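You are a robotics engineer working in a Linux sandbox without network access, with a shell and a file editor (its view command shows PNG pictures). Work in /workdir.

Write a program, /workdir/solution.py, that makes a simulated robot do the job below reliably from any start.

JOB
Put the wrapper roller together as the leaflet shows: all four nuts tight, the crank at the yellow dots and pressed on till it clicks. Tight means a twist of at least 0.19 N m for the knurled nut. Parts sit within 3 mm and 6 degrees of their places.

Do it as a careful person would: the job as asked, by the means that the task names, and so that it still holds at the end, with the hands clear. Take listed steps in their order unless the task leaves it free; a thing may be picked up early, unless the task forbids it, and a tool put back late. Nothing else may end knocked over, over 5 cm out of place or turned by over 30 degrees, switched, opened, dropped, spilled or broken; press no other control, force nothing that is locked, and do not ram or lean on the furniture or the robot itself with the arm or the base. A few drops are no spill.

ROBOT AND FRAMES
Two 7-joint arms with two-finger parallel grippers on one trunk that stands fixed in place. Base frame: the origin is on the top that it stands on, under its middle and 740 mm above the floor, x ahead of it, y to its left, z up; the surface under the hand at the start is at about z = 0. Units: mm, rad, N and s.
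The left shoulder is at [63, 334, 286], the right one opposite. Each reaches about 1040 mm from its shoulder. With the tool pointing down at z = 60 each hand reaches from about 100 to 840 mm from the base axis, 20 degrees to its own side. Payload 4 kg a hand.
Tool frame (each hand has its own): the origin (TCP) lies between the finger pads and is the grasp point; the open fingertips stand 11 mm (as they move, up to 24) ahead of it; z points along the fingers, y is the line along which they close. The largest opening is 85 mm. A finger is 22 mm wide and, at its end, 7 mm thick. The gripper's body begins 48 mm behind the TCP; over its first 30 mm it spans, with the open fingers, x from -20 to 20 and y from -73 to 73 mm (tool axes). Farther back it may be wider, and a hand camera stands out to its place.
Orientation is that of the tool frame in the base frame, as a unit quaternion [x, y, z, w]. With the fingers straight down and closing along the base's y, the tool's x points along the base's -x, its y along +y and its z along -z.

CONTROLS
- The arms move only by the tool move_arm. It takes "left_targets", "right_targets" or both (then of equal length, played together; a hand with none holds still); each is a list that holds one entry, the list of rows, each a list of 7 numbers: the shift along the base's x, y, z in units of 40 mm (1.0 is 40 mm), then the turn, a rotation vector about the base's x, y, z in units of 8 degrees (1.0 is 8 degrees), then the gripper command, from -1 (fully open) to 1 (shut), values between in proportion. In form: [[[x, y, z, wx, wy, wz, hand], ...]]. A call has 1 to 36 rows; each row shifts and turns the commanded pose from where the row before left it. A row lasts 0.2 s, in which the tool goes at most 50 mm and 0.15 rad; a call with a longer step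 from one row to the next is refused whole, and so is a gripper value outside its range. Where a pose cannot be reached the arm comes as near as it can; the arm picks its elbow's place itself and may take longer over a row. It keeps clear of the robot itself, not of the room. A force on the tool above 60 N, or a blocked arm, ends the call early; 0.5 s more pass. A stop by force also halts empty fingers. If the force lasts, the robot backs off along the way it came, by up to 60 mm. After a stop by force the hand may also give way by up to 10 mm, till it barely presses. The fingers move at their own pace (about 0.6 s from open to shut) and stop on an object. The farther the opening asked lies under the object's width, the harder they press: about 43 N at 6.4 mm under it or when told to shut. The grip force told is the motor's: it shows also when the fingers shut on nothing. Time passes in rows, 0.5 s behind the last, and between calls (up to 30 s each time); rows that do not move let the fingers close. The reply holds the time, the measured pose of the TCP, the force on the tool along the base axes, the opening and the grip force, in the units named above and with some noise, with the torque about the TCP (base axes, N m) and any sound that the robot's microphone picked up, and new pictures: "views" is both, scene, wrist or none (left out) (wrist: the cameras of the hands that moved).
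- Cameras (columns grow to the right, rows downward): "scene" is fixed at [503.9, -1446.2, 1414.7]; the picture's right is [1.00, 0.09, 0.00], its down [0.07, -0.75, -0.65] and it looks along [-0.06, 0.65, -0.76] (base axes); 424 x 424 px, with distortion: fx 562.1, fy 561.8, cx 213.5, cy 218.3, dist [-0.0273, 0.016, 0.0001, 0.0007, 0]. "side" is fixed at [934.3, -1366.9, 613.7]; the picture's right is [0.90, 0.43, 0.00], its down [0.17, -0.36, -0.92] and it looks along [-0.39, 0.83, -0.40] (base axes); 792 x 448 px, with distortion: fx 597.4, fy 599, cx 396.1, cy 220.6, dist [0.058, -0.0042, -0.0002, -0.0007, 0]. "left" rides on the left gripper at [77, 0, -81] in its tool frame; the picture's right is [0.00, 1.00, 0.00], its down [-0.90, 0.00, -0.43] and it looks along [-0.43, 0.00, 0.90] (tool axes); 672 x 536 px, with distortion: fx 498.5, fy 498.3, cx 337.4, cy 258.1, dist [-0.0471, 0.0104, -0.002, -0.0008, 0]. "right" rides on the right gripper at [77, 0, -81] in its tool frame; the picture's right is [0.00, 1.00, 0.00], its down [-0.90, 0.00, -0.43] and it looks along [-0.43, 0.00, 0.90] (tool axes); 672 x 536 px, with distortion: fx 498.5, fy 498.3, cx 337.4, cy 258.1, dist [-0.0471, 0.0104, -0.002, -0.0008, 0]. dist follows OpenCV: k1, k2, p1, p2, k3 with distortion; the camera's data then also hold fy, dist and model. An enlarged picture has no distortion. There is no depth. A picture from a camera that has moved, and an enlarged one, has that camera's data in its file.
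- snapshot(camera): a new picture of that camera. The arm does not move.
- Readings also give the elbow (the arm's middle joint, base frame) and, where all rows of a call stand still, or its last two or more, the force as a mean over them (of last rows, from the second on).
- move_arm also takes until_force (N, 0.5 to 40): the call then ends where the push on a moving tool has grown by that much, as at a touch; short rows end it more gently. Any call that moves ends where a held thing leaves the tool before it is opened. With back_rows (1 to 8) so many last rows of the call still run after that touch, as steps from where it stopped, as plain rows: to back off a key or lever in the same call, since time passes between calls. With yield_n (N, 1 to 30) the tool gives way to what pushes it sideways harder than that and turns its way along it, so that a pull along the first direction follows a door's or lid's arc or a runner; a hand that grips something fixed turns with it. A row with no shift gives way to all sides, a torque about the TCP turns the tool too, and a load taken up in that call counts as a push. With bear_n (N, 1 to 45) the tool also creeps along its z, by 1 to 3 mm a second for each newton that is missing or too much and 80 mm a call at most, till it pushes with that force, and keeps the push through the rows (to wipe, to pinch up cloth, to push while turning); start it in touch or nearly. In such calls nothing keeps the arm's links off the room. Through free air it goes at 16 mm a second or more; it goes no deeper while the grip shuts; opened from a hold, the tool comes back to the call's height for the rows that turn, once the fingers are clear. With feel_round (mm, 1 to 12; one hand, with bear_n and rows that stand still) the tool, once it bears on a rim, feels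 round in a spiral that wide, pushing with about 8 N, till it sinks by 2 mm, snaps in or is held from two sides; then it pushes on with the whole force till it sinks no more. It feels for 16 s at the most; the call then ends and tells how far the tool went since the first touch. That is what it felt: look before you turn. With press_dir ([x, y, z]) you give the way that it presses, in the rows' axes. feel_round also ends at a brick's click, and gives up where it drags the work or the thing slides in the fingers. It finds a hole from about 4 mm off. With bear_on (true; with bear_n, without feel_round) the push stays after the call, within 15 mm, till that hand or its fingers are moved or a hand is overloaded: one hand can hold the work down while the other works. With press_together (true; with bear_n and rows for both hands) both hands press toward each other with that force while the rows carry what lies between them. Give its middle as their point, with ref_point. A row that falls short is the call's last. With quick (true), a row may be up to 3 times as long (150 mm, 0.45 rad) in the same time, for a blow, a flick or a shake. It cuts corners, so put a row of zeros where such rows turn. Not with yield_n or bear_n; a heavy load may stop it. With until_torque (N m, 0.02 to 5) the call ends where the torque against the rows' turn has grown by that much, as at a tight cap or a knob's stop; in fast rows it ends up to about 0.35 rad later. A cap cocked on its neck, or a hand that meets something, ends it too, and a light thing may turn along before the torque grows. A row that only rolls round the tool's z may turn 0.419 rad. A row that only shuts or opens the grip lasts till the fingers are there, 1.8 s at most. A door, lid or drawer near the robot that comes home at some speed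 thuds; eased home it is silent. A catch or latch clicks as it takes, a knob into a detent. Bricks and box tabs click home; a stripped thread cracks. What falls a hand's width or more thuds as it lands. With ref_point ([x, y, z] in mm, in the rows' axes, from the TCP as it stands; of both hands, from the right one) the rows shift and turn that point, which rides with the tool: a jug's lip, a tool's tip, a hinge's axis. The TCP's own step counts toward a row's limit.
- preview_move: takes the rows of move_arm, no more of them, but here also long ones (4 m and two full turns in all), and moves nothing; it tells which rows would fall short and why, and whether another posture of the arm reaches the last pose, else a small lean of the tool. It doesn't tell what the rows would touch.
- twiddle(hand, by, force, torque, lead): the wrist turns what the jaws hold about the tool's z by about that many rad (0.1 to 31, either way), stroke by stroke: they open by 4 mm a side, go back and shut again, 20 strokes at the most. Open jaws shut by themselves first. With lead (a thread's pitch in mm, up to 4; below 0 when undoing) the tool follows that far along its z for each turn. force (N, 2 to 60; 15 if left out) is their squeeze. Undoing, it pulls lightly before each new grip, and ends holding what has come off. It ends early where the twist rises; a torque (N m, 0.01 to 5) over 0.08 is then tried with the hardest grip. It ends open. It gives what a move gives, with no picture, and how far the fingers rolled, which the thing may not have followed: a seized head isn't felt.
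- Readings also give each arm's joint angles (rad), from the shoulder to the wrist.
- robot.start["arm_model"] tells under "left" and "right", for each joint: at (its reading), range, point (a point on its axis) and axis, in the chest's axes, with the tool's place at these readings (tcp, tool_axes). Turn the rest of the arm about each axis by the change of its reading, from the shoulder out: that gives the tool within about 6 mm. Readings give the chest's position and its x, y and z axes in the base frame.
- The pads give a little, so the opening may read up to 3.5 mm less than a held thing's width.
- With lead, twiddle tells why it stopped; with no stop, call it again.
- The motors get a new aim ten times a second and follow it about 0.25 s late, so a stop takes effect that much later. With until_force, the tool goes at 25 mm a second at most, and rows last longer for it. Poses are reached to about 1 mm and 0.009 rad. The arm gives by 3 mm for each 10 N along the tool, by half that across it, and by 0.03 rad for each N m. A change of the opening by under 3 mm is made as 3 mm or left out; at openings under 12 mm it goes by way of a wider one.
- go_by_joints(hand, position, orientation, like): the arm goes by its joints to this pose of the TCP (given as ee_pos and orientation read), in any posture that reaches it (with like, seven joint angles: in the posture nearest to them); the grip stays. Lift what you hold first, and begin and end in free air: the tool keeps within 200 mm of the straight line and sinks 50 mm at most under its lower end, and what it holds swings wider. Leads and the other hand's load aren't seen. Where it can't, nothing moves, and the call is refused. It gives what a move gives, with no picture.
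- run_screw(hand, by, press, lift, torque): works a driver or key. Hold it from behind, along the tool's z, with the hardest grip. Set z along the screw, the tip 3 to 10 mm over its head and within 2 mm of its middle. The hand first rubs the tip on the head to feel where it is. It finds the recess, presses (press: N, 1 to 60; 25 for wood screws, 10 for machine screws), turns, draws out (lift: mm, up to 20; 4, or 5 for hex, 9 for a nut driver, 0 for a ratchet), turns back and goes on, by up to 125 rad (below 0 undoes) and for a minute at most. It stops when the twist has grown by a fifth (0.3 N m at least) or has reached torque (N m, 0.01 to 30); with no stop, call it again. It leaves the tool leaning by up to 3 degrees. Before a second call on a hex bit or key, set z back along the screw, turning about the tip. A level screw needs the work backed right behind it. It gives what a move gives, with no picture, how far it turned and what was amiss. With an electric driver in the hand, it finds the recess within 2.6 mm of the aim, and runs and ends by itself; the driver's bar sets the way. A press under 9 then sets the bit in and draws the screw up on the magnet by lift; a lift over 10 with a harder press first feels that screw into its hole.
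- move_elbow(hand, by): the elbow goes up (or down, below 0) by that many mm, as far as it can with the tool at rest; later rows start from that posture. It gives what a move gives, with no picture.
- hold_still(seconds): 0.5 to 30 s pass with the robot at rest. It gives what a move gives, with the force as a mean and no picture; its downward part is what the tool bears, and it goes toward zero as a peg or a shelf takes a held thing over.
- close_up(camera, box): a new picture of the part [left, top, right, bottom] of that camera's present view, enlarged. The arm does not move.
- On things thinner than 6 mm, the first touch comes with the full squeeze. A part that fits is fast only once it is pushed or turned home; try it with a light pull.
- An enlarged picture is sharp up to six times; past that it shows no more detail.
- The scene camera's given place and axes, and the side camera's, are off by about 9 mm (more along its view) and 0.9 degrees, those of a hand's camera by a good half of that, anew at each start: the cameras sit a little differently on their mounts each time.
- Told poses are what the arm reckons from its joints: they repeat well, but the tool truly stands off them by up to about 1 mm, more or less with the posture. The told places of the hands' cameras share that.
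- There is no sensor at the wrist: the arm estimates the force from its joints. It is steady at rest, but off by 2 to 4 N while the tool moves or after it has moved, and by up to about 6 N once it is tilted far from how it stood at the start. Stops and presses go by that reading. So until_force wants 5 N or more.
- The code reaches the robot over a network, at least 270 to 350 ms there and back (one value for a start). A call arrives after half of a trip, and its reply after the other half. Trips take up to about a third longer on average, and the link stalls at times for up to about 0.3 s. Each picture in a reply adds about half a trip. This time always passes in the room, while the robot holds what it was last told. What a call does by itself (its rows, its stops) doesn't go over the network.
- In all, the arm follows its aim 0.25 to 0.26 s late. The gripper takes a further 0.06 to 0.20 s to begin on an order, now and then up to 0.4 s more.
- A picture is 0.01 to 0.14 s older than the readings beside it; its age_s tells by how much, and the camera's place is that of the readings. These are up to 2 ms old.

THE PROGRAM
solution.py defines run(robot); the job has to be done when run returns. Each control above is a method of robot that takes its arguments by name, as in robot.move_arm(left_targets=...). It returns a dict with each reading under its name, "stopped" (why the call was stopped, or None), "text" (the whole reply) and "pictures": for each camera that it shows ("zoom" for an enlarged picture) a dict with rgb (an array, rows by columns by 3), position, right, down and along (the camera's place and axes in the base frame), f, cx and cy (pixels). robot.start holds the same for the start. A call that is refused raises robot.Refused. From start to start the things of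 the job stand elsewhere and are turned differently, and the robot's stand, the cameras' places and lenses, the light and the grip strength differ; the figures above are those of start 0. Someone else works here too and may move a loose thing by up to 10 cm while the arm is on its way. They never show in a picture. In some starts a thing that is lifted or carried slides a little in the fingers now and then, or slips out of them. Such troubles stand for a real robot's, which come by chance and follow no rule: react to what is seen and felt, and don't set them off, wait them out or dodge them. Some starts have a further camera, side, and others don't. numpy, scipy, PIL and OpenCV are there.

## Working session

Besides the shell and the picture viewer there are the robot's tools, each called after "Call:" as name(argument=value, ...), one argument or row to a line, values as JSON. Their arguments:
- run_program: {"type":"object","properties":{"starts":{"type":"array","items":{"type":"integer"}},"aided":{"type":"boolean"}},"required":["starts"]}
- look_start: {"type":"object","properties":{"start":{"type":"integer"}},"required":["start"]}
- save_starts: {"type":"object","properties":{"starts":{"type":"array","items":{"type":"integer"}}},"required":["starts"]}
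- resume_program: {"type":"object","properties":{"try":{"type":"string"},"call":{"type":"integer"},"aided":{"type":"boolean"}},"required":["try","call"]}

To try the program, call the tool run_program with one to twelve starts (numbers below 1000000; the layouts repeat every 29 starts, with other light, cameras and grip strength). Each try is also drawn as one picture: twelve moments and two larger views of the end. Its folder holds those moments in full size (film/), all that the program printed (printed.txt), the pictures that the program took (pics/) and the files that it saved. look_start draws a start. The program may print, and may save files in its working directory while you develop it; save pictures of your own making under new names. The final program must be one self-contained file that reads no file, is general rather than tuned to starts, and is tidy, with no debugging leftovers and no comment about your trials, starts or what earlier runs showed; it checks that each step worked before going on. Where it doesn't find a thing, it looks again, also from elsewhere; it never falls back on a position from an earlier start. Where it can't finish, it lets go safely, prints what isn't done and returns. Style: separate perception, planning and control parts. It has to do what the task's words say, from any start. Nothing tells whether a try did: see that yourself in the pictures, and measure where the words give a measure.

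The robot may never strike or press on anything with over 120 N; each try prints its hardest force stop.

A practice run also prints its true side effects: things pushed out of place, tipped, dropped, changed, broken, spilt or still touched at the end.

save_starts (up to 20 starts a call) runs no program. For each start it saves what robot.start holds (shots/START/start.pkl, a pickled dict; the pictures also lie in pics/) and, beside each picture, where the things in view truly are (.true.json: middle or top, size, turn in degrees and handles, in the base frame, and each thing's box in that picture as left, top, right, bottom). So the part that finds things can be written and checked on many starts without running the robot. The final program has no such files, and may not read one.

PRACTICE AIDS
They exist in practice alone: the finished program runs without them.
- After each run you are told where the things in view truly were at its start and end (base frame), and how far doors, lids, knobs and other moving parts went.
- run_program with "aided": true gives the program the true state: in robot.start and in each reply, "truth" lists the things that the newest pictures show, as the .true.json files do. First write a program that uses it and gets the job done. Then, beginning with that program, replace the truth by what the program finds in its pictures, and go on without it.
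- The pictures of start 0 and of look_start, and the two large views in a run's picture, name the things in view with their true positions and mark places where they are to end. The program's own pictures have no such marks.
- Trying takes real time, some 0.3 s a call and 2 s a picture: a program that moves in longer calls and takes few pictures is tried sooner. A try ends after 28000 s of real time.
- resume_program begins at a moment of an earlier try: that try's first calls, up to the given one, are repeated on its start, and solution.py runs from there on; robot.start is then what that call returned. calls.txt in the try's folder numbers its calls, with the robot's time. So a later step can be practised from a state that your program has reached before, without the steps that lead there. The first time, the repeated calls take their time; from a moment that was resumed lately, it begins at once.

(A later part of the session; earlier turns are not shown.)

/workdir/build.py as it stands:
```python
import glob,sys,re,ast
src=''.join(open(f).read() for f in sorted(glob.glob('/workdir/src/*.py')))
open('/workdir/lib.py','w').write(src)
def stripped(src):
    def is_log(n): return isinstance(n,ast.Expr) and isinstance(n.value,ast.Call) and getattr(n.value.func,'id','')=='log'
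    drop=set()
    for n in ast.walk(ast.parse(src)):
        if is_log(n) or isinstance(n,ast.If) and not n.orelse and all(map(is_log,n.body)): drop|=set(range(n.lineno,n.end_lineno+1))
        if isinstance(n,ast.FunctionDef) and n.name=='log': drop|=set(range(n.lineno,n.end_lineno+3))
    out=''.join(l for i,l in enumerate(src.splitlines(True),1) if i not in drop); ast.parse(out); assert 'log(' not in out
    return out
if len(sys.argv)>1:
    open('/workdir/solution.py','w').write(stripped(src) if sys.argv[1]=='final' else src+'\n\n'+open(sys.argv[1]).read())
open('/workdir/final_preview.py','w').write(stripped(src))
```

```bash
cd /workdir && cat src/g_hand.py; cat x_dev.py; cat ev.sh
```

```text
class Hand:
    """One arm with its camera, at work on the things of the world."""

    PARKED = {"left": (0.8, -0.3, 0, 0.9, 0, 0.9), "right": (-0.3, -0.3, 0, 0.9, 0, 0.9)}
    TIGHT, TIGHT_ENOUGH = 0.28, 0.22

    def __init__(self, robot, side, world):
        self.robot, self.side, self.world = robot, side, world
        self.arm = Arm(robot, side)
        self.planner = Planner(self.arm.kinematics, world)
        self.mount = inverse(self.arm.tool) @ told_camera(robot.start["pictures"][side])
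        self.mount_error = np.eye(4)
        self.calibrated = False
        self.load = None
        self.width = 0.0
        self.unsure = False

    # ---- getting about

    def park(self):
        """Draw the arm up and back, out of the other one's way."""
        arm = self.arm
        arm.follow([arm.kinematics.within_reach(pose(max(250 - arm.aim[2, 3], 0) * Z) @ arm.aim)])
        arm.follow([arm.kinematics.within_reach(pose((-20, -20, max(380 - arm.aim[2, 3], 0))) @ arm.aim)])
        arm.take_posture(np.r_[self.PARKED[self.side], arm.read("joint angles")[6]])

    def clear_off(self):
        """Draw the empty hand straight up from among the things."""
        arm = self.arm
        arm.follow([arm.kinematics.within_reach(pose(max(ROD_TOP + 45 - arm.aim[2, 3], 0) * Z) @ arm.aim, 6)], 8, until_force=15)

    def unpark(self):
        """Bring the hand down from its parking posture."""
        if self.arm.aim[2, 3] > 600 and not self.arm.take_posture(self.arm.kinematics.posture(self.planner.home())):
            raise Setback(f"the {self.side} arm does not come down")

    def move(self, path, stride=44.0, **options):
        """Follow a path that should be free."""
        stopped = self.arm.follow(path, stride, **options)
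        self.check_hold()
        if stopped or norm(self.arm.tool[:3, 3] - path[-1][:3, 3]) > 8:
            raise Setback(f"the {self.side} arm did not get there ({stopped})")

    def travel(self, goal):
        """Go up, across and down to a pose, if need be from a fresh posture; gives False if there is no way."""
        if self.arm.flipped and not self.load:
            self.hop(goal)
        return self.swing(goal) or self.hop(goal) and self.swing(goal)

    def swing(self, goal):
        arm = self.arm
        for route in itertools.islice(self.planner.routes(arm.aim, goal, arm.gap, self.load), 5):
            if arm.reaches(route):
                self.move(route)
                arm.straighten()
                return True
        return False

    def hop(self, goal):
        """Rise, and go by the joints into a fresh posture on the way to a pose; gives whether the arm moved so."""
        arm = self.arm
        arm.follow([self.planner.aloft(arm.aim, arm.gap, self.load)], 20, until_force=15)
        joints = arm.read("joint angles")
        hopped = any(np.abs(posture - joints).max() > 0.1 and arm.take_posture(posture)
                     for posture in self.planner.hops(joints, goal, arm.gap, self.load))
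        log("   hop", hopped, joints, arm.read("joint angles"))
        self.check_hold()
        return hopped

    @property
    def squeeze(self):
        """How far under the width of what it holds the gripper is told to close."""
        return max(9, self.width / 3)

    def check_hold(self):
        if self.load and self.arm.gap < self.width - self.squeeze + 3.5:
            load, self.load = self.load.at(self.arm.tool @ self.load.pose), None
            raise Lost("slipped out of the fingers", load)

    # ---- looking

    def view(self):
        self.arm.rest()
        self.check_hold()
        picture = self.robot.snapshot(camera=self.side)["pictures"][self.side]
        fingers = Body(finger_shape(round(self.arm.gap)), told_camera(picture) @ inverse(self.mount))
        return View(picture, self.mount_error, fingers)

    def look_at(self, point, distance, facing=None, lean=-22 * DEG):
        """A view of a point from about that far, or None if the camera can't get there."""
        facing = heading(self.arm.aim @ TOOL_DOWN) if facing is None else facing
        for tool in itertools.islice(self.planner.viewpoints(self.mount, point, distance, facing, lean), 0, 16, 4):
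            if self.travel(tool):
                if not self.load and self.arm.gap < 80:
                    self.arm.open_to(FULL_OPENING)
                return self.view()
        return None

    def calibrate(self, plate):
        """Look at the plate from many sides to learn how the camera sits; gives the plate and the views."""
        views = []
        for facing, lean, distance in ((105, -25, 330), (135, 12, 400), (180, -5, 340), (225, 10, 400),
                                       (270, -25, 330), (330, 0, 340), (60, -10, 330), (20, 0, 330), (300, 10, 330)):
            tool = tool_pose((0, 0, 0), heading(plate.pose) + facing * DEG, lean * DEG)
            tool[:3, 3] = place(plate.pose, 45 * Z) - place(tool @ self.mount, distance * Z)
            near = self.arm.kinematics.within_reach(tool, 25)
            if len(views) < 6 and norm(near[:3, 3] - tool[:3, 3]) < 50 and self.arm.kinematics.effort(near) < 1:
                if self.travel(near):
                    views.append(self.view())
        if len(views) < 3:
            raise Setback("the plate could not be seen from enough sides")
        fitted = list(self.world.fitted.values())
        self.mount_error, plate = calibrate(views, plate, fitted)
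        supports = [view.support(plate, fitted) for view in views]
        log("calibrated", self.mount_error[:3, 3], np.round(supports, 2), plate.pose[:3, 3])
        if np.median(supports) < 0.5:
            raise Setback("the views of the plate do not agree")
        self.calibrated = True
        return plate, views

    # ---- picking up and putting down

    def pick(self, body, grasp):
        """Grip a loose part and lift it."""
        arm, world = self.arm, self.world
        arm.open_to(grasp.opening)
        if not self.travel(arm.kinematics.within_reach(backed(body.pose @ grasp.tool, 65), 6)):
            self.planner.failed.append(body.pose @ grasp.tool)
            raise Setback(f"there is no way to the {body.kind}")
        view = self.view()
        seen = sighted(view, body, world.bodies(body))
        world.loose.remove(body)
        if seen is None:
            self.planner.failed.append(body.pose @ grasp.tool)
            world.mirages.append(body.centre)
            raise Lost("is not where it was", body, body.corners[:, 2].min() > 1)
        world.loose.append(seen)
        log("  pick", body.kind, seen.centre, "off", seen.centre - body.centre, rotation_between(body.pose, seen.pose)[2] / DEG,
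            "support", round(view.support(seen, world.bodies(seen)), 2), "lean", round(np.arccos(min(1, -arm.tool[2, 2])) / DEG))
        if norm(seen.corners - body.corners).max() > 6:
            raise Setback(f"the {body.kind} lies otherwise than thought")
        offset = arm.tool[:3, 3] - view.hand.pose[:3, 3]
        tool = pose(offset) @ seen.pose @ grasp.tool
        retreat = [backed(tool, distance) for distance in (30, 65)]
        if not arm.reaches([retreat[0], tool]):
            self.planner.failed.append(tool)
            raise Setback(f"the arm does not reach the {body.kind}")
        stopped = arm.follow([backed(tool, 45)], 10, until_force=8) or arm.follow([tool], 5, until_force=8)
        if not stopped:
            arm.settle(tool)
            self.width = grasp.width
            arm.open_to(self.width - self.squeeze)
            log("  gap", arm.gap, arm.read("gripper_force"), arm.read("wrist_force"))
        world.loose.remove(seen)
        if stopped or not grasp.width - 4.5 < arm.gap < grasp.width + 2.5:
            self.planner.failed.append(tool)
            arm.open_to(grasp.opening)
            arm.follow(retreat[1:], 20)
            raise Lost("was missed by the fingers", seen, seen.corners[:, 2].min() > 1)
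        self.load = seen.at(inverse(grasp.tool))
        self.unsure = tilt_of(seen) > 2 * DEG
        for shift, stride in zip(grasp.way_out, (4, 12)):
            self.move([arm.kinematics.within_reach(pose(shift) @ tool, 6)], stride)

    @property
    def grasp(self):
        return Grasp(inverse(self.load.pose), self.width)

    def inspect_load(self, view):
        """Measure how the held part sits in the fingers."""
        tool = view.hand.pose
        held = held_pose(view, self.load.at(tool @ self.load.pose), self.world.bodies())
        log("  load", pose_error(self.load.pose, inverse(tool) @ held.pose) / [1, 1, 1, DEG, DEG, DEG], round(view.support(held, self.world.bodies()), 2), self.arm.gap)
        self.load = held.at(inverse(tool) @ held.pose)
        return held

    def let_go(self, play):
        """Open the fingers a little and draw them back."""
        arm = self.arm
        self.load = None
        arm.open_to(self.width + play)
        arm.follow([arm.kinematics.within_reach(backed(arm.aim, 40), 4)], 8, until_force=15)

    def put_down(self, put, release):
        """Let the held part go at a pose on the table, from which it comes to lie as put."""
        arm = self.arm
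        if not self.travel(backed(release @ inverse(self.load.pose), 35)):
            self.planner.failed.append(release @ inverse(self.load.pose))
            raise Setback("there is no way to a free spot")
        self.inspect_load(self.view())
        tool = release @ inverse(self.load.pose)
        propped = abs(tool[2, 1]) > 0.3
        if not propped:
            tool[2, 3] += max(1.5 - hand_at(tool, self.width + 10).corners[:, 2].min(), 0)
        flat = norm(self.load.at(tool @ self.load.pose).corners - put.corners).max() < 1.5
        if not arm.follow([pose(8 * Z) @ tool], 10, until_force=12):
            arm.settle(pose(8 * Z) @ tool)
            arm.follow([pose(-(8 + 2 * flat + propped) * Z) @ arm.aim], 1.5, until_force=5)
        self.check_hold()
        flat &= norm(arm.tool[:3, 3] - tool[:3, 3]) < 4
        log("  put down", put.kind, put.centre, put.pose[2, :3], flat, propped, pose_error(tool, arm.tool)[:3], arm.read("wrist_force"))
        if propped:
            self.load = None
            arm.open_to(self.width + 4)
            arm.follow([pose(Z - 14 * unit(tool[:3, 2] * (1, 1, 0))) @ arm.aim], 3, until_force=15)
        self.let_go(18 if flat else 4 if propped else 10)
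        if self.unsure or not flat:
            raise Lost("was left to find its rest", put)
        self.world.loose.append(put)

    def lay_down(self):
        """Lower the held part, if there is one, until it touches something, and let it go there."""
        arm, load = self.arm, self.load
        if load:
            arm.follow([pose(-load.at(arm.aim @ load.pose).corners[:, 2].min() * Z) @ arm.aim], 5, until_force=6)
            laid = load.at(arm.tool @ load.pose)
            self.let_go(10)
            raise Lost("had to be laid down", laid)

    # ---- fitting

    def present(self, step):
        """Carry the held part to its seat; gives the turn with which it goes in."""
        world = self.world
        for _ in range(2):
            fit = self.planner.fitting(step, self.grasp, world.bodies())
            if fit is None:
                break
            if self.travel(self.planner.over_seat(step, fit[1]) @ inverse(self.load.pose)):
                return fit[1]
            self.planner.failed.append(world.plate.pose @ step.seat @ step.release @ fit[1] @ inverse(self.load.pose))
        raise Setback(f"the {step.name} can't be brought to its place as it is held")

    def line_up(self, step, turn, distance):
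        """Bring the held part in line with its seat, that far off; gives the tool's pose for letting it go."""
        arm = self.arm
        for _ in range(4):
            view = self.view()
            held = self.inspect_load(view)
            seat = seat_in_view(view, self.world, step, held)
            goal = pose(arm.tool[:3, 3] - view.hand.pose[:3, 3]) @ seat @ step.release @ turn @ inverse(self.load.pose)
            way = seat[:3, :3] @ (inverse(step.seat)[:3, :3] @ step.way)
            there = pose(distance * way) @ goal
            error = pose_error(arm.tool, there)
            log("  line up", error[:3], error[3:] / DEG)
            if norm(error[:3] - way * (error[:3] @ way)) < 0.7 and norm(error[:3]) < 2 and norm(error[3:]) < 0.6 * DEG:
                break
            if error[2] < -14:
                arm.settle(pose(-error[2] * Z) @ there)
                self.move([pose(error[2] * Z) @ arm.aim], 5, until_force=8)
            else:
                arm.settle(there)
        return goal, way

    def push(self, goal, way, stages, force):
        """Go straight toward a goal in stages of (distance left, stride); gives the distance left at the end."""
        arm = self.arm
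        for left, stride in stages:
            step = left - (arm.tool[:3, 3] - goal[:3, 3]) @ way
            if step < 0 and arm.follow([pose(step * way) @ arm.aim], stride, until_force=force):
                break
        arm.rest()
        self.check_hold()
        error = pose_error(goal, arm.tool)
        log("  pushed", error[:3], error[3:] / DEG, arm.read("wrist_force"), arm.read("torque"))
        return error[:3] @ way

    def feed(self, goal, way, entry, slack=2.0):
        """Push the held part along its guides, feeling round where it catches; gives whether it got there."""
        stages = [(max(entry - 20, 5), 2), (5, 5), (-3, 1.5)]
        left = self.push(goal, way, stages, 7)
        for _ in range(3):
            if left < slack:
                break
            self.arm.feel(-way, 3)
            before, left = left, self.push(goal, way, stages, 7)
            if before - left < 1.5:
                break
        return left < slack

    def press_on(self, goal, way, entry):
        """Press the held crank on till it clicks, and draw the roller back to its middle; gives whether it clicked."""
        arm = self.arm
        arm.heard = ""
        if not self.feed(goal, way, entry, 6):
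            return False
        for force in range(8, 27, 3):
            if "snap" not in arm.heard and "click" not in arm.heard:
                arm.bear(-way, force)
                self.check_hold()
                log("  bear", force, pose_error(goal, arm.tool)[:3] @ way, arm.read("wrist_force") @ way)
        if "snap" not in arm.heard and "click" not in arm.heard:
            return False
        home = arm.tool[:3, 3] @ way
        for _ in range(16):
            arm.follow([pose(1.5 * way) @ arm.aim] * 2, 5)
            log("  draw", pose_error(goal, arm.tool)[:3] @ way, arm.read("wrist_force") @ way)
            if arm.tool[:3, 3] @ way > home + 4.2:
                break
        return True

    def plumb(self, crank):
        """Close the fingers loosely round the crank's handle where it should hang."""
        arm, others = self.arm, self.world.bodies()
        for grasp in self.planner.grasps(crank):
            tool = crank.pose @ grasp.tool
            if min(self.planner.room_for(backed(tool, distance), 60, others + [crank]) for distance in (0, 30, 65)) > 3:
                arm.open_to(60)
                if self.travel(backed(tool, 65)) and not arm.follow([tool], 5, until_force=8):
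                    arm.settle(tool)
                    arm.open_to(30)
                    arm.open_to(22)
                    arm.open_to(40)
                arm.follow([backed(arm.aim, 40)], 8, until_force=15)
                return

    def tighten(self, nut):
        """Run a nut down from the start of its thread and tighten it."""
        arm = self.arm
        arm.open_to(34)
        arm.follow([over_nut(nut.pose, arm.aim)], 5, until_force=10)
        arm.settle(arm.aim)
        expected, rolled, tight = 2 * np.pi * THREAD_LENGTH / THREAD_PITCH, 0.0, False
        for _ in range(10):
            angle, stopped = arm.screw(float(np.clip(expected + 3 - rolled, 5, 21)),
                                       self.TIGHT if rolled < expected + 6 else self.TIGHT_ENOUGH)
            rolled += angle
            log("  screw", angle, stopped, arm.tool[:3, 3] - nut.pose[:3, 3], arm.gap)
            tight = "torque asked" in stopped and rolled > expected - 7
            if tight or "nothing" in stopped or rolled > expected + 16:
                break
        arm.open_to(36)
        arm.follow([arm.kinematics.within_reach(backed(arm.aim, 40), 4)], 8, until_force=15)
        if not tight:
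            raise Lost("did not get tight", nut)

    def run_down(self, step):
        """Tighten a nut that already sits on its rod."""
        nut = Body(PARTS["nut"].shape, self.world.plate.pose @ step.seat @ step.release, "nut")
        tools = [over_nut(nut.pose, tool_pose(np.zeros(3), facing)) for facing in np.arange(0, 360, 30) * DEG]
        self.arm.open_to(40)
        if not self.travel(backed(min(tools, key=self.planner.effort), 40)):
            raise Lost("could not be reached on its rod", nut)
        self.tighten(nut)
        self.confirm(step)

    def insert(self, step):
        """Put the held part into its seat, make it fast if it has to be, and let it go."""
        arm = self.arm
        turn = self.present(step)
        for _ in range(3):
            goal, way = self.line_up(step, turn, step.entry + 4)
            if (self.press_on if step.kind == "crank" else self.feed)(goal, way, step.entry):
                break
            self.move([pose((step.entry + 4 - (arm.tool - goal)[:3, 3] @ way) * way) @ arm.aim], 5, until_force=20)
        else:
            self.planner.failed.append(goal)
            raise Setback(f"the {step.name} does not go in")
        if step.kind == "nut":
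            nut, self.load = self.load.at(goal @ self.load.pose), None
            self.tighten(nut)
        else:
            self.let_go(25 if step.kind == "crank" else 8)
        self.confirm(step)

    def confirm(self, step):
        """Look whether a part that has been let go sits in its place; a crank is made to hang straight."""
        world, known = self.world, self.world.bodies()
        seat = world.plate.pose @ step.seat
        guess = body = Body(PARTS[step.kind].shape, seat, step.kind)
        for _ in range(3 if step.kind == "crank" else 0):
            self.arm.rest(3)
            guess = hanging_crank(self.view(), seat, known)
            log("  crank hangs", rotation_between(seat, guess.pose) @ seat[:3, 0] / DEG, place(inverse(seat), guess.pose[:3, 3]))
            if norm(rotation_between(seat, guess.pose)) < 3 * DEG:
                break
            self.plumb(body)
        views = [self.view()]
        for turn in (90, -90, 180, None):
            support, seen = joint_fit(views, guess, known, 2.5)
            shift, tilt = misplacement(seen, seat)
            log("  confirm", round(support, 2), seat[:3, :3].T @ shift, tilt / DEG)
            if support > 0.45 and norm(shift) < (3 if len(views) > 1 else 4) and tilt < 5 * DEG:
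                world.fitted[step.name] = body
                return
            if turn is not None:
                views += filter(None, [self.look_at(body.centre, 230, heading(views[0].hand.pose @ TOOL_DOWN) + turn * DEG)])
        raise Lost("does not sit in its place", body)
import pickle,time,json,os,sys,traceback,random
np.set_printoptions(precision=2,suppress=True,linewidth=200)
CFG=json.load(open('/workdir/cfg.json'))
START=int(os.getcwd().split('start')[-1])
CFG.update(next((v for k,v in sorted(CFG.get('from',{}).items(),key=lambda kv:-int(kv[0])) if START>=int(k)),{}))
_log=open('log.txt','w'); _trace=open('trace.txt','w'); G={}
def log(*w):
    print(*[round(float(x),2) if isinstance(x,(float,np.floating)) else x for x in w],file=_log,flush=True)
    if w[0] in('LOST','SETBACK') and 'job' in G: save(G['job'],G['robot'],'e%d'%G['robot'].n)
class Counted:
    def __init__(s,robot,n=0):
        s.r,s.n,s.start,s.Refused=robot,n,robot.start,robot.Refused; s.last=robot.start
        s.truth=[]; s.rng=random.Random(START); s.drops=CFG.get('chaos',0) if START>=CFG.get('chaos_from',1000) else 0
    def __getattr__(s,name):
        f=getattr(s.r,name)
        def call(**k):
            job=G.get('job'); h=job and job.hand
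            if s.drops and h and h.load and name=='move_arm' and len(k)==1 and s.last[h.side+'_finger_gap']>h.width-4 and s.rng.random()<CFG.get('rate',0.04):
                rows=k[h.side+'_targets'][0]; cut=s.rng.randrange(len(rows)); s.drops-=1; s.n+=3
                f(**{h.side+'_targets':[rows[:cut]+[[0]*6+[rows[0][6]]]]}); r=f(**{h.side+'_targets':[[[0]*6+[1-2*(h.width+6)/85]]*4]})
                log('CHAOS',h.load.kind,r[h.side+'_ee_pos'],'call',s.n)
                r=f(**{h.side+'_targets':[[[0]*6+[rows[0][6]]]]}); r['stopped']=r['stopped'] or 'the held thing left the tool'; s.last=r; return r
            s.n+=1
            r=f(**k)
            if r.get('truth') and r.get('pictures'): s.truth=r['truth']
            if 'time_s' in r:
                s.last=r; d=h.side if h else 'right'
                print(s.n,name,r['time_s'],r[d+'_ee_pos'],r[d+'_joint angles'],r[d+'_finger_gap'],r[d+'_gripper_force'],r[d+'_wrist_force'],str(r['stopped'])[:60],file=_trace,flush=True)
            return r
        return call
SH={'stand':None,'plate':PLATE,'cradle':CRADLE,'leaflet':LEAFLET,'wall':WALL,**{k:p.shape for k,p in PARTS.items()}}
def enc(b): return b and (b.kind,b.pose)
def dec(e): return e and Body(SH[e[0]],e[1],e[0])
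def save(job,robot,tag):
    w=job.world
    d=dict(n=robot.n,room=[enc(b) for b in w.room[1:]],plate=enc(w.plate),loose=[enc(b) for b in w.loose],fitted={k:enc(b) for k,b in w.fitted.items()},grey=job.grey,side=job.hand.side,
      hands={h.side:dict(err=h.mount_error,load=enc(h.load),width=h.width,aim=h.arm.aim,command=h.arm.command,reading={k:v for k,v in robot.last.items() if k!='pictures'}) for h in (job.left,job.right)},start=robot.start)
    pickle.dump(d,open(f'ck_{tag}.pkl','wb')); log('== CHECKPOINT',tag,'call',robot.n,'t',robot.last['time_s'],'real',round(time.time()-T0))
def restore(robot,path):
    d=pickle.load(open(path,'rb')); now=robot.start; robot.start=d['start']; robot.n=d['n']; job=Job(robot); w=job.world
    w.room+=[dec(e) for e in d['room']]; w.plate=dec(d['plate']); w.loose+=[dec(e) for e in d['loose']]; w.fitted.update({k:dec(e) for k,e in d['fitted'].items()}); job.grey=d['grey']
    for h in (job.left,job.right):
        e=d['hands'][h.side]; h.mount_error,h.load,h.width=e['err'],dec(e['load']),e['width']; h.arm.command,h.arm.reading=e['command'],now; robot.last=now; h.arm.aim=h.arm.tool; h.calibrated=norm(h.mount_error[:3,3])>0
        if h.side==d['side']: job.hand=h
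    return job
T0=time.time()
NAME={'side frame':'frame','bridge bar':'bar','bearing block':'block','dough ramp':'ramp','knurled nut':'nut','crank':'crank','drive roller':'drive roller','pressure roller':'pressure roller'}
def run(robot):
    robot=Counted(robot); G['robot']=robot
    try:
        if CFG.get('resume'): job=G['job']=restore(robot,'/workdir/runs/'+CFG['resume'])
        else: job=G['job']=Job(robot); job.prepare(); save(job,robot,'0')
        for i,step in enumerate(STEPS[:CFG.get('steps',99)]):
            if step.name not in job.world.fitted:
                log('STEP',step.name,'call',robot.n); job.do(step); save(job,robot,str(i+1))
        if CFG.get('extra'): exec(open('/workdir/'+CFG['extra']).read(),dict(globals(),job=job,robot=robot))
        else: job.stand_down()
    except Exception as e:
        log(traceback.format_exc()[-900:]); print('FAILED',repr(e)); G['job'].stand_down()
#!/bin/bash
# ev.sh RUN starts... : the events of some tries
r=$1; shift
for s in "$@"; do echo "== $s"; grep -E "STEP|BENCH|LOST|SETBACK|fallen|put down|RELAY|hop|preview|CHAOS|Error|NUDGE|crank hangs" runs/${r}_start$s/log.txt | awk '/^STEP/{s=$0;next} {if(s!="")print s; s=""; print}' | sed 's/ would fall short: row [0-9, ]*(/ /; s/ (1 is at the shoulder)//; s/; short by.*//; s/  */ /g' | cut -c1-130 | uniq -c | sed 's/^ *1 //' | head -${N:-40}; done
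```

```bash
cd /workdir && cat src/d_finding.py; N=60 ./ev.sh 041 29 36; grep -n CHECKPOINT runs/041_start29/log.txt | tail -30 | head -14
```

```text
def plate_grey(views, plate):
    """The plate's colour, against which all other colours are judged."""
    return np.median(np.vstack([v.rgb[v.silhouette(plate) & ~v.silhouette(v.hand)] for v in views]), 0)


def paint_mask(view, paint, grey):
    """The pixels that have one of the parts' colours."""
    hue, depth, light = cv2.cvtColor(view.smooth / grey.astype(np.float32), cv2.COLOR_RGB2HSV).transpose(2, 0, 1)
    if paint == "red":
        return ((hue < 14) | (hue > 345)) & (depth > 0.35)
    if paint == "brass":
        return (hue > 28) & (hue < 72) & ((depth > 0.56) | (hue > 46) & (depth > 0.24) & (light > 1.2))
    if paint == "wood":
        return (hue > 28) & (hue < 42) & (depth > 0.27) & (depth < 0.58)
    if paint == "blue":
        return (hue > 195) & (hue < 245) & (depth > 0.3)
    size = int((30 if paint == "black" else 13) * view.scale(view.cast(view.middle, 0)[0])) | 1
    window = cv2.getStructuringElement(cv2.MORPH_RECT if paint == "black" else cv2.MORPH_ELLIPSE, (size, size))
    around = cv2.morphologyEx(light, cv2.MORPH_CLOSE, window)
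    return (depth < 0.3) & (light < np.maximum(0.72 * around, 0.85 * (paint == "black")))


def upward(up):
    """The turn that brings a direction to the top."""
    return pose(turn=Rotation.align_vectors([Z], [up])[0].as_matrix())


def resting(kind, up, spot, yaw):
    """A part on the table with its middle over a spot, and one of its directions upward."""
    shape, turn = PARTS[kind].shape, spin(Z, yaw) @ upward(up)
    shift = np.r_[spot[:2] - place(turn, shape.centre)[:2], -place(turn, shape.corners)[:, 2].min()]
    return Body(shape, pose(shift) @ turn, kind)


def faintness(body):
    """How much less of its outline a part shows as it lies: a nut on its rim is as dark as its shadow."""
    return 0.1 * (1 - abs(body.pose[2, 2])) if body.kind == "nut" else 0.0


def tilt_of(body):
    """How far a part would have to be tipped to lie as it is laid out."""
    return min(np.arccos(np.clip((body.pose @ inverse(turn))[2, 2], -1, 1)) for turn in PARTS[body.kind].turns)


def slide(view, guesses, spread, tolerance):
    """Slide the outlines of some bodies over the picture, up to spread mm; gives them best first."""
    scale = view.scale(guesses[0].centre)
    stride = max(1, int(round(tolerance * scale)))
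    shifts = np.arange(-int(spread * scale / stride), int(spread * scale / stride) + 1) * stride
    maps = np.array([cv2.dilate(m, np.ones((2 * stride - 1,) * 2)) for m in view.edge_maps])
    maps = np.pad(maps - 0.6 * maps.mean(0), ((0, 0), (1, 1), (1, 1)))
    found = []
    for body in guesses:
        _, pixels, normals = view.trace(body, everywhere=True)
        keep = slice(None, None, len(pixels) // 120 + 1)
        which = direction_bins(normals[keep])
        columns, rows = (np.clip(np.round(pixels[keep, i, None] + shifts).astype(int) + 1, 0, view.size[i] + 1)
                         for i in (0, 1))
        scores = maps[which[:, None, None], rows[:, :, None], columns[:, None]].mean(0)
        row, column = np.unravel_index(scores.argmax(), scores.shape)
        spot = view.cast(view.project(body.centre) + shifts[[column, row]], body.centre[2])[0]
        found.append((-scores.max(), len(found), body.at(pose(spot - body.centre) @ body.pose)))
    return [body for _, _, body in sorted(found)]


def best_fit(view, guesses, spread, blockers, leeway=ON_TABLE):
    """The best of some guesses, slid over the picture and refined: (support, body)."""
    tolerance = min(0.065 * guesses[0].shape.radius, 5)
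    fits = [refine([view], guess, leeway, 2 * tolerance + 1, blockers, rounds=5)
            for guess in slide(view, guesses, spread, tolerance)[:4]]
    return max(((view.support(fit, blockers), fit) for fit in fits), key=lambda pair: pair[0])


def stray_paint(view, kind, grey, known):
    """Where a view shows a part's paint, and which pixels lie clear of some known bodies."""
    free = np.ones(view.rgb.shape[:2], np.uint8)
    for body in [view.hand] + known:
        free[view.silhouette(body)] = 0
    return paint_mask(view, PARTS[kind].paint, grey), cv2.erode(free, np.ones((5, 5))) > 0


def find_parts(view, kind, rests, grey, known, allowed):
    """Parts of one kind that a view shows on the table beside the known bodies, at spots that a test allows."""
    part = PARTS[kind]
    painted, free = stray_paint(view, kind, grey, known)
    left = (painted & free).astype(np.float32)
    blur = 0.5 * part.patch * view.scale(view.cast(view.middle, 0)[0])
    found = []
    for _ in range(25):
        _, peak, _, pixel = cv2.minMaxLoc(cv2.GaussianBlur(left, (0, 0), blur))
        if peak < 0.3:
            break
        cv2.circle(left, pixel, int(2.5 * blur), 0, -1)
        fits = []
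        for up in rests:
            symmetry = sum(turn[2, 2] > 0.99 for turn in part.turns) if abs(up[2]) > 0.99 else 1
            guesses = [resting(kind, up, np.zeros(3), yaw) for yaw in np.arange(0, 2 * np.pi / symmetry, 7.5 * DEG)]
            spot = view.cast(pixel, place(guesses[0].pose, part.mark)[2])[0]
            if allowed(spot):
                guesses = [guess.at(pose(spot - place(guess.pose, part.mark)) @ guess.pose) for guess in guesses]
                fits.append(best_fit(view, guesses, part.spread, known))
        support, body = max(fits, key=lambda pair: pair[0], default=(0, None))
        if body and support + faintness(body) > part.proof[0] and view.sight(body, known) > 0.7 and not any(body.overlaps(b) for b in known + found):
            inside = view.silhouette(body) & free
            if np.sum(painted & inside) > part.proof[1] * np.sum(inside):
                found.append(body)
                left[cv2.dilate(inside.astype(np.uint8), np.ones((7, 7))) > 0] = 0
    return found


def joint_fit(views, guess, known, reach):
    """A body fitted freely to several views: (support, body)."""
    body = refine(views, guess, np.r_[[reach] * 3, [reach / guess.shape.radius] * 3], reach, known, rounds=8)
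    sights = np.array([view.sight(body, known) for view in views])
    supports = np.array([view.support(body, known) for view in views])
    return float(sights @ supports / max(sights.sum(), 0.5 * len(views))), body


def paint_points(views, kind, grey, known, centre, count):
    """Points in the room round a centre where several views show a part's paint, each with its best view."""
    part = PARTS[kind]
    pitch = min(part.patch / 2, 6)
    side = np.arange(-140, 141, pitch)
    points = np.stack(np.meshgrid(side + centre[0], side + centre[1], np.arange(5, ROD_TOP, pitch)), -1).reshape(-1, 3)
    alike = [body for body in known if body.kind in PARTS and PARTS[body.kind].paint == part.paint]
    votes = []
    for view in views:
        painted, free = stray_paint(view, kind, grey, alike)
        density = cv2.GaussianBlur((painted & free).astype(np.float32), (0, 0), 0.5 * part.patch * view.scale(centre))
        pixels = view.project(points)
        columns, rows = np.clip(np.round(pixels).astype(int), 0, view.size - 1).T
        votes.append(density[rows, columns] * view.contains(pixels))
    votes = np.array(votes)
    scores = np.sort(votes, 0)[-2:].prod(0) * (0.3 + votes.min(0))
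    likely = np.flatnonzero(scores > 0.01)
    likely = likely[np.argsort(-scores[likely])][:20000]
    likely = likely[np.min([body.distance(points[likely]) for body in known], 0) > 1]
    for _ in range(count):
        if len(likely):
            best = likely[0]
            yield points[best], views[votes[:, best].argmax()]
            likely = likely[norm(points[likely] - points[best]) > 1.2 * part.patch + 6]


def attitudes(kind):
    """Sets of turns that cover the ways in which a part may lie: first one for each rest, then one for all others."""
    part = PARTS[kind]
    count = 130 if part.spindle is None else 50 + 8 * int(part.shape.radius)
    height, angle = 1 - (2 * np.arange(count) + 1) / count, np.arange(count) * np.pi * (3 - np.sqrt(5))
    ups = np.c_[np.sqrt(1 - height ** 2) * np.cos(angle), np.sqrt(1 - height ** 2) * np.sin(angle), height]
    rests = part.rests if part.spindle is None else [tier[0] for tier in part.tiers]
    yield [[spin(Z, yaw) @ upward(up) for yaw in np.arange(0, 360, 7.5) * DEG] for up in rests]
    if part.spindle is None:
        yield [[spin(Z, yaw) @ upward(up) for up in ups for yaw in np.arange(0, 360, 18) * DEG]]
    else:
        yield [[inverse(upward(up)) @ upward(part.spindle) for up in ups]]


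def look_alikes(body):
    """A part in the same place but turned by quarter turns, as far as it then fills much the same room."""
    mark, turns = PARTS[body.kind].mark, [pose(turn=turn) for turn in Rotation.create_group("O").as_matrix()]
    if body.kind == "nut":
        turns = [upward(-Z)] + [inverse(upward(way)) for way in RIM]
    turned = [body.at(body.pose @ pose(mark) @ turn @ pose(-mark)) for turn in turns]
    return [other for other in turned if body.distance(other.corners).max() < 0.4 * body.shape.radius]


def oddness(body, known):
    """By how many mm a part would have to be sunk into what bears it, or to float above it."""
    solids = [Body(SLAB, other.pose) if other.shape is PLATE else other for other in known]
    bottom = body.corners[:, 2].min()
    sunk = -min([bottom] + [body.gap_to(other, 0.0) for other in solids])
    afloat = min([bottom] + [body.gap_to(other, 8.0) for other in known])
    return max(sunk, min(afloat, 5.0))


def guesses_at(point, view, views, kind, turns):
    """The likeliest poses, with some turns, of a part whose paint a view shows at a point."""
    part = PARTS[kind]
    bodies = [Body(part.shape, pose(point - place(turn, part.mark)) @ turn, kind) for turn in turns]
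    bodies = [body for body in bodies if body.corners[:, 2].min() > -0.3 * part.spread - 8]
    for body in bodies and slide(view, bodies, 0.7 * part.spread, part.tolerance)[:len(turns) // 100 + 2]:
        ray = unit(body.centre - view.eye) * part.spread
        shifted = [body.at(pose(share * ray) @ body.pose) for share in np.linspace(-0.8, 0.8, 9)]
        yield max(shifted, key=lambda guess: sum(other.evidence(guess, body) for other in views))


def find_fallen(views, kind, grey, known, centre, guesses):
    """A part that lies in any way near a centre, or as one of some guesses has it; None if it is not seen."""
    part, fits = PARTS[kind], [(0.0, None)]
    if len(views) < 2:
        return None

    def consider(guess, reach):
        support, body = joint_fit(views, joint_fit(views, guess, known, reach)[1], known, 2)
        fits.append((support + faintness(body) - 0.08 * max(oddness(body, known) - 1.2, 0), body))
        fits.sort(key=lambda pair: -pair[0])

    for guess in guesses:
        consider(guess, 3)
    clues = list(paint_points(views, kind, grey, known, centre, 20))
    for sets in attitudes(kind):
        for point, view in clues[:max(8000 // sum(len(turns) + 200 for turns in sets), 3)]:
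            for turns in sets if fits[0][0] < part.proof[0] + 0.05 else []:
                for guess in guesses_at(point, view, views, kind, turns):
                    consider(guess, 1.5 * part.tolerance)
    for _, body in fits[:2]:
        for guess in look_alikes(body) if body else []:
            consider(guess, 0.15 * part.shape.radius)
    score, body = fits[0]
    log("  fallen", kind, round(score, 2), body and body.centre, body and body.pose[2, :3])
    return settled(body) if score > 0.9 * part.proof[0] else None


def settled(body):
    """A part's measured pose, tidied: a round part turned its usual way up, one on the table laid flat."""
    part = PARTS[body.kind]
    if part.spindle is not None:
        options = [body.pose @ spin(part.spindle, angle) for angle in np.arange(360) * DEG]
        body = body.at(max(options, key=lambda option: option[2, :3] @ (Z if part.spindle[0] else X)))
    up = max(part.rests, key=lambda up: body.pose[2, :3] @ up)
    flat = resting(body.kind, up, body.centre, heading(body.pose @ inverse(upward(up))))
    return flat if norm(flat.corners - body.corners).max() < 3 else body


def find_leaflet(views, plate):
    """The leaflet on its stand behind the plate."""
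    guesses = [Body(LEAFLET, plate.pose @ pose((x, LEAFLET_Y, 0)), "leaflet") for x in range(-120, 121, 8)]
    views = sorted(views, key=lambda view: -view.sight(guesses[len(guesses) // 2]))[:4]

    def evidence(body):
        return sum(view.pulls(body, 4 * view.scale(body.centre))[3].sum() for view in views)

    return refine(views, max(guesses, key=evidence), reach=8)


def find_rollers(view, plate, grey):
    """The cradle and the rollers in it, as far as a view shows them."""
    guesses = [Body(CRADLE, plate.pose @ pose((0, CRADLE_Y, 0)) @ spin(Z, yaw * DEG), "cradle") for yaw in range(-12, 13, 3)]
    support, cradle = best_fit(view, guesses, 60, [])
    berths = [cradle.pose @ pose((0, y * CRADLE_PITCH / 2, CRADLE_AXIS)) @ turn for y in (-1, 1) for turn in HALF_TURN]
    found = [cradle]
    for kind in ("drive roller", "pressure roller"):
        painted = paint_mask(view, PARTS[kind].paint, grey)
        gears = [painted[view.silhouette(Body(GEAR, berth))] for berth in berths]
        shares = [gear.mean() if len(gear) else 0 for gear in gears]
        guess = Body(PARTS[kind].shape, berths[int(np.argmax(shares))], kind)
        found.append(refine([view], guess, np.array([5, 1, 1e-3, 1e-5, 1e-5, 0.01]), 5, [cradle], guess.pose[:3, :3]))
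        if max(shares) < 0.25 or view.support(found[-1], [cradle]) < PARTS[kind].proof[0]:
            found.pop()
    return found if support > 0.4 else []


def sighted(view, body, blockers):
    """A loose part where a view shows it, near where it was thought to be; None if it is not there."""
    for guesses, spread in (([body], 0), ([body.at(nudged(body.pose, np.r_[np.zeros(5), a * DEG], body.centre))
                                           for a in range(-15, 16, 5)], 12)):
        support, seen = best_fit(view, guesses, spread, blockers)
        if support + faintness(seen) > 0.7 * PARTS[body.kind].proof[0]:
            return seen
    return None


def held_pose(view, expected, blockers):
    """A held part as a view shows it. It can slide and swing between the pads, but hardly across them."""
    tool = view.hand.pose
    pads = place(tool, 14 * Z)

    def fitted(guess):
        fit = refine([view], guess, np.array([0.7, 0.7, 2, 0.012, 0.08, 0.012]), 2.5, blockers, tool[:3, :3], 8, pads)
        return view.support(fit, blockers), fit

    support, held = fitted(expected)
    slid = [expected.at(nudged(expected.pose, np.r_[tool[:3, :3] @ (x, 0, z), angle * DEG * tool[:3, 1]], pads))
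            for x, z, angle in itertools.product(range(-9, 10, 3), range(-6, 13, 3), range(-21, 22, 7))]
    slid.sort(key=lambda guess: -view.evidence(guess, expected))
    rival_support, rival = max(map(fitted, slid[:5]), key=lambda pair: pair[0])
    if rival_support > support + 0.1: log("   rival", round(support, 2), round(rival_support, 2), pose_error(held.pose, rival.pose))
    return rival if rival_support > support + 0.12 else held


def seat_in_view(view, world, step, held):
    """A step's seat as this view shows its guides."""
    blockers = world.bodies() + [held]
    plate = refine([view], world.plate, np.array([1, 1, 0.7, 0.002, 0.002, 0.004]), 1.5,
                   [body for body in blockers if body is not world.plate])
    shift = plate.pose @ inverse(world.plate.pose)
    errors = []
    for name in step.guides:
        known = world.fitted[name]
        guide = refine([view], known.at(shift @ known.pose), np.array([1, 1, 0.3, 0.005, 0.005, 0.02]), 1.5,
                       [body for body in blockers if body is not known])
        errors.append(place(inverse(plate.pose), guide.pose[:3, 3]) - next(s for s in STEPS if s.name == name).seat[:3, 3])
        log("   guide", errors[-1], rotation_between(known.pose, guide.pose) / DEG, round(view.support(guide, [b for b in blockers if b is not known]), 2))
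    log("   plate", plate.pose[:3, 3] - world.plate.pose[:3, 3], rotation_between(world.plate.pose, plate.pose) / DEG,
        round(view.support(plate, [b for b in blockers if b is not world.plate]), 2))
    return plate.pose @ pose(np.mean(errors, 0) * (1, 1, 0) if errors else np.zeros(3)) @ step.seat


def misplacement(body, seat):
    """How far a part is from a seat, as the shift of its middle and the tilt (or turn) that matters."""
    part = PARTS[body.kind]
    shift = body.centre - place(seat, part.shape.centre)
    if part.spindle is not None:
        return shift, np.arccos(np.clip(body.pose[:3, :3] @ part.spindle @ seat[:3, :3] @ part.spindle, -1, 1))
    if body.kind == "crank":
        return (body.pose - seat)[:3, 3], np.arccos(np.clip(body.pose[:3, 0] @ seat[:3, 0], -1, 1))
    return shift, min(norm(rotation_between(body.pose, seat @ turn)) for turn in part.turns)


def hanging_crank(view, seat, blockers):
    """The crank on its shaft, swung as a view shows it."""
    guesses = [Body(PARTS["crank"].shape, seat @ spin(X, angle * DEG), "crank") for angle in range(-45, 46, 5)]
    fits = [refine([view], guess, np.array([2, 0.5, 0.3, 0.1, 0.005, 0.005]), 3, blockers, seat[:3, :3], 6, seat[:3, 3])
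            for guess in guesses]
    return max(fits, key=lambda fit: view.support(fit, blockers))


def covered(view, spots, blockers):
    """On which spots of the table a view would have shown a part."""
    inside = view.contains(view.project(spots), 45) & (unit(view.eye - spots)[:, 2] > 0.65)
    for offset in (0 * Z, (20, 0, 5), (-20, 0, 5), (0, 20, 5), (0, -20, 5), (0, 0, FRAME_HEIGHT)):
        inside &= view.shows(spots + offset + Z, blockers if offset[2] == 0 else ())
    return inside
== 29
STEP upper dotted block call 304
 RELAY block right [ 469.57 -471.02 16.5 ]
 put down block [ 469.57 -471.02 16.5 ] [0. 0. 1.] True False [ 0.03 -0.27 0.48] [0.8 0.6 1.4]
STEP plain back nut call 491
LOST the nut slipped out of the fingers
 fallen nut 0.4 [ 434.04 -317.47 121.91] [-0.45 -0.89 0.06]
 fallen ramp 0.88 [360.27 -51.07 29.77] [-0. 0. 1.]
 fallen nut 0.32 [ 362.46 -216.3 124.46] [ 0.55 -0.76 0.35]
 fallen nut 0.38 [ 331.7 -349.89 22.49] [-0.61 -0.63 0.48]
 fallen nut 0.36 [ 329.7 -191.65 28.56] [ 0.74 -0.64 0.23]
 fallen nut 0.3 [ 327.13 -256.04 135.92] [-0.66 0.49 -0.56]
 fallen nut 0.42 [ 448.45 -367.61 29.97] [ 0.63 -0.78 0.08]
 fallen nut 0.54 [ 433.74 -309.92 22.32] [-0.1 -0.23 0.97]
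 fallen nut 0.4 [593.64 -96.41 48.73] [ 0.84 0.45 -0.31]
 fallen nut 0.37 [ 364.17 -161.29 24.08] [-0.73 0.66 0.16]
STEP dotted front nut call 750
 fallen nut 0.35 [ 350.7 -228.04 124.14] [0.64 0.68 0.36]
 fallen nut 0.3 [ 409.95 -363.64 69.62] [ 0.94 -0.34 0.06]
 fallen nut 0.34 [ 299.01 -216.97 23.61] [ 0.56 -0.56 -0.61]
 fallen nut 0.28 [ 392. -309.1 115.63] [-0.73 -0.68 0.07]
 fallen nut 0.39 [ 445.13 -372.55 39.3 ] [ 0.62 -0.78 0.08]
 fallen nut 0.46 [ 679.79 -179.13 54.43] [-0.71 -0.67 0.19]
 fallen nut 0.4 [590.91 -90.57 60.06] [ 0.72 0.68 -0.11]
 fallen nut 0.34 [ 316.57 -189.28 74.54] [ 0.48 -0.82 -0.32]
STEP dotted back nut call 957
 fallen nut 0.33 [ 351.44 -234.56 123.08] [-0.45 -0.82 -0.34]
 fallen nut 0.31 [ 398.21 -324.94 90.63] [0.32 0.34 0.88]
 fallen nut 0.26 [ 308.73 -200.9 35.76] [-0.93 -0.26 -0.26]
 fallen nut 0.33 [ 331.89 -244.35 122.49] [ 0.76 -0.62 0.2 ]
 fallen nut 0.39 [ 445.01 -371.69 32.94] [ 0.62 -0.78 0.08]
 fallen nut 0.52 [ 432.58 -310.49 21.24] [-0.14 -0.26 0.95]
 fallen nut 0.37 [543.83 -30.5 70.12] [ 0.78 0.49 -0.39]
 fallen nut 0.35 [ 310.33 -194.16 84.85] [-0.73 0.66 0.18]
 fallen nut 0.31 [ 320.76 -208.47 103.98] [ 0.75 -0.66 0.03]
 fallen nut 0.38 [ 314.02 -332.58 22.6 ] [-0.6 -0.64 0.49]
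 fallen nut 0.19 [ 298.71 -255.37 62.42] [ 0.74 0.65 -0.19]
 fallen nut 0.31 [ 331.86 -244.64 122.55] [ 0.76 -0.62 0.2 ]
 fallen nut 0.36 [ 470.01 -343.84 28.19] [-0.83 0.52 -0.21]
 fallen nut 0.49 [ 433.4 -310.21 23.37] [-0.15 -0.32 0.94]
 fallen nut 0.32 [ 388.87 -158.18 23.01] [0.67 0.68 0.29]
 fallen nut 0.35 [ 313.57 -191.75 85.76] [-0.73 0.66 0.19]
 log('STEP',step.name,'call',robot.n); job.do(step); save(job,robot,str(i+1))
== 36
STEP plain front nut call 369
LOST the nut slipped out of the fingers
 fallen nut 0.86 [ 591.44 -392.32 7.05] [ 0.03 0.02 -1. ]
STEP dotted back nut call 523
 RELAY nut right [ 459.71 -508.23 12.39]
 put down nut [ 459.71 -508.23 12.39] [-0.5 -0.87 0. ] True False [ 0.3 -0.21 0.33] [ 1.9 -1. 0. ]
LOST the nut was left to find its rest
 fallen nut 0.47 [ 456.72 -507.34 9.86] [-0.18 0.57 0.8 ]
 fallen nut 0.73 [ 457.58 -507.41 11.42] [-0. 1. -0.01]
 RELAY nut right [ 434.96 -532.98 6.85]
LOST the fingers missed the nut
LOST the nut is not where it was
 fallen nut 0.42 [ 452.96 -507.84 10.51] [-0.4 0.54 0.74]
 fallen nut 0.75 [ 454.84 -506.3 11.84] [0.5 0.87 0.02]
 RELAY nut right [ 434.96 -532.98 6.85]
LOST the fingers missed the nut
 fallen nut 0.47 [ 455.14 -504.94 9.5 ] [-0.23 0.32 0.92]
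 fallen nut 0.73 [ 454.42 -506.38 11.65] [0.5 0.87 0. ]
 RELAY nut right [ 434.96 -532.98 6.85]
LOST the fingers missed the nut
 fallen nut 0.34 [ 448.94 -513.29 8.56] [-0.04 -0.07 -1. ]
 log('STEP',step.name,'call',robot.n); job.do(step); save(job,robot,str(i+1))
16:== CHECKPOINT 0 call 79 t 163.8 real 281
29:== CHECKPOINT 1 call 111 t 222.0 real 313
42:== CHECKPOINT 2 call 141 t 274.0 real 341
67:== CHECKPOINT 3 call 184 t 344.7 real 384
86:== CHECKPOINT 4 call 225 t 411.3 real 429
109:== CHECKPOINT 5 call 261 t 466.9 real 463
132:== CHECKPOINT 6 call 304 t 535.6 real 507
157:== CHECKPOINT 7 call 361 t 631.8 real 563
176:== CHECKPOINT 8 call 393 t 683.3 real 588
192:== CHECKPOINT 9 call 425 t 739.8 real 622
206:== CHECKPOINT 10 call 456 t 789.6 real 648
222:== CHECKPOINT 11 call 491 t 1027.2 real 830
229:== CHECKPOINT e509 call 509 t 1061.9 real 847
283:== CHECKPOINT 12 call 750 t 1843.1 real 1464
```

```bash
cd /workdir && ls runs/041_start36/*.pkl | tr '\n' ' '; python3 build.py x_dev.py && echo '{"resume":"041_start36/ck_e550.pkl","steps":14}' > cfg.json
```

```text
runs/041_start36/ck_0.pkl runs/041_start36/ck_1.pkl runs/041_start36/ck_10.pkl runs/041_start36/ck_11.pkl runs/041_start36/ck_12.pkl runs/041_start36/ck_13.pkl runs/041_start36/ck_2.pkl runs/041_start36/ck_3.pkl runs/041_start36/ck_4.pkl runs/041_start36/ck_5.pkl runs/041_start36/ck_6.pkl runs/041_start36/ck_7.pkl runs/041_start36/ck_8.pkl runs/041_start36/ck_9.pkl runs/041_start36/ck_e387.pkl runs/041_start36/ck_e550.pkl runs/041_start36/ck_e591.pkl runs/041_start36/ck_e603.pkl runs/041_start36/ck_e653.pkl runs/041_start36/ck_e703.pkl 
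```

Call:
resume_program(
  try="041_start36",
  call=550,
)

```text
start 36: the program ran to its end; ended at 1842 s after 95 calls; force stops 0; side effects: none; picture: runs/043_start36/film.png
truly, at the start (base frame, mm): side frame middle [195.0, -123.0, 44.0], turned -62.0 degrees; bridge bar middle [190.0, -320.0, 6.0], turned 21.0 degrees; bearing block middle [360.0, -23.0, 17.0], turned 26.0 degrees; bearing block middle [176.0, -59.0, 17.0], turned 40.0 degrees; dough ramp middle [200.0, 115.0, 29.0], turned 108.0 degrees; side frame middle [408.0, -384.0, 44.0], turned -45.0 degrees; bridge bar middle [574.0, -581.0, 6.0], turned -164.0 degrees; bearing block middle [413.0, -443.0, 17.0], turned 44.0 degrees; bearing block middle [493.0, -364.0, 17.0], turned -106.0 degrees; dough ramp middle [583.0, -279.0, 29.0], turned -125.0 degrees; drive roller middle [457.0, -149.0, 29.0], turned 45.0 degrees; pressure roller middle [499.0, -92.0, 29.0], turned 45.0 degrees; knurled nut middle [91.0, -226.0, 7.0], turned 89.0 degrees; knurled nut middle [112.0, 38.0, 7.0], turned 87.0 degrees; knurled nut middle [556.0, -419.0, 7.0], turned 90.0 degrees; knurled nut middle [534.0, -512.0, 7.0], turned 29.0 degrees
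truly, at the end (base frame, mm): side frame middle [418.0, -304.0, 58.0], turned -45.0 degrees; bridge bar middle [416.0, -304.0, 108.0], turned 135.0 degrees; bearing block middle [298.0, -184.0, 85.0], turned -45.0 degrees; bearing block middle [418.0, -304.0, 85.0], turned -45.0 degrees; dough ramp middle [200.0, 115.0, 29.0], turned 108.0 degrees; side frame middle [298.0, -184.0, 58.0], turned 135.0 degrees; bridge bar middle [297.0, -183.0, 108.0], turned -45.0 degrees; bearing block middle [418.0, -304.0, 52.0], turned 136.0 degrees; bearing block middle [298.0, -183.0, 52.0], turned -45.0 degrees; dough ramp middle [583.0, -279.0, 29.0], turned -125.0 degrees; drive roller middle [362.0, -247.0, 62.0], turned 44.0 degrees; pressure roller middle [355.0, -240.0, 95.0], turned 44.0 degrees; knurled nut middle [396.0, -325.0, 121.0], turned -4.0 degrees; knurled nut middle [318.0, -163.0, 121.0], turned 14.0 degrees; knurled nut middle [438.0, -283.0, 121.0], turned 20.0 degrees; knurled nut middle [276.0, -205.0, 121.0], turned 174.0 degrees
```

```bash
cd /workdir && N=60 ./ev.sh 043 36; echo '{"resume":"041_start29/ck_e509.pkl","steps":14}' > cfg.json
```

```text
== 36
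STEP dotted back nut call 550
 fallen nut 0.7 [ 457.5 -507.52 12.49] [-0. 1. 0.]
 RELAY nut right [ 434.96 -532.98 6.85]
 put down nut [ 434.96 -532.98 6.85] [0. 0. 1.] False False [0.44 0.06 0.62] [-1.2 1.1 -0.5]
LOST the nut was left to find its rest
 fallen nut 0.82 [ 435.78 -529.15 7.06] [-0.12 -0.09 0.99]
```

Call:
resume_program(
  try="041_start29",
  call=509,
)

```text
start 29: the program ran to its end; ended at 4209 s after 895 calls; force stops 0; side effects: none; picture: runs/044_start29/film.png
truly, at the start (base frame, mm): side frame middle [199.0, -267.0, 44.0], turned -66.0 degrees; bridge bar middle [250.0, -424.0, 6.0], turned 71.0 degrees; bearing block middle [234.0, 2.0, 17.0], turned 18.0 degrees; bearing block middle [334.0, 26.0, 17.0], turned -132.0 degrees; dough ramp middle [299.0, -93.0, 29.0], turned 23.0 degrees; side frame middle [461.0, -403.0, 44.0], turned -42.0 degrees; bridge bar middle [335.0, -475.0, 6.0], turned -105.0 degrees; bearing block middle [854.0, -282.0, 17.0], turned -141.0 degrees; bearing block middle [592.0, -487.0, 17.0], turned 48.0 degrees; dough ramp middle [572.0, -368.0, 29.0], turned -56.0 degrees; drive roller middle [492.0, -182.0, 29.0], turned 44.0 degrees; pressure roller middle [536.0, -126.0, 29.0], turned 44.0 degrees; knurled nut middle [187.0, -174.0, 7.0], turned -84.0 degrees; knurled nut middle [76.0, -40.0, 7.0], turned -166.0 degrees; knurled nut middle [558.0, -576.0, 7.0], turned 87.0 degrees; knurled nut middle [461.0, -558.0, 7.0], turned 43.0 degrees
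truly, at the end (base frame, mm): side frame middle [453.0, -340.0, 58.0], turned 135.0 degrees; bridge bar middle [452.0, -340.0, 108.0], turned -45.0 degrees; bearing block middle [333.0, -219.0, 85.0], turned -45.0 degrees; bearing block middle [453.0, -340.0, 52.0], turned 135.0 degrees; dough ramp middle [361.0, -50.0, 29.0], turned 17.0 degrees; side frame middle [332.0, -219.0, 58.0], turned 135.0 degrees; bridge bar middle [331.0, -219.0, 108.0], turned -45.0 degrees; bearing block middle [453.0, -340.0, 85.0], turned -45.0 degrees; bearing block middle [332.0, -219.0, 52.0], turned 135.0 degrees; dough ramp middle [572.0, -368.0, 29.0], turned -56.0 degrees; drive roller middle [397.0, -284.0, 62.0], turned 43.0 degrees; pressure roller middle [390.0, -276.0, 95.0], turned 42.0 degrees; knurled nut middle [354.0, -198.0, 121.0], turned -159.0 degrees; knurled nut middle [431.0, -361.0, 121.0], turned 115.0 degrees; knurled nut middle [435.0, -308.0, 21.0], turned 32.0 degrees; knurled nut middle [311.0, -240.0, 121.0], turned -46.0 degrees
FAILED Setback('no nut was found')
```

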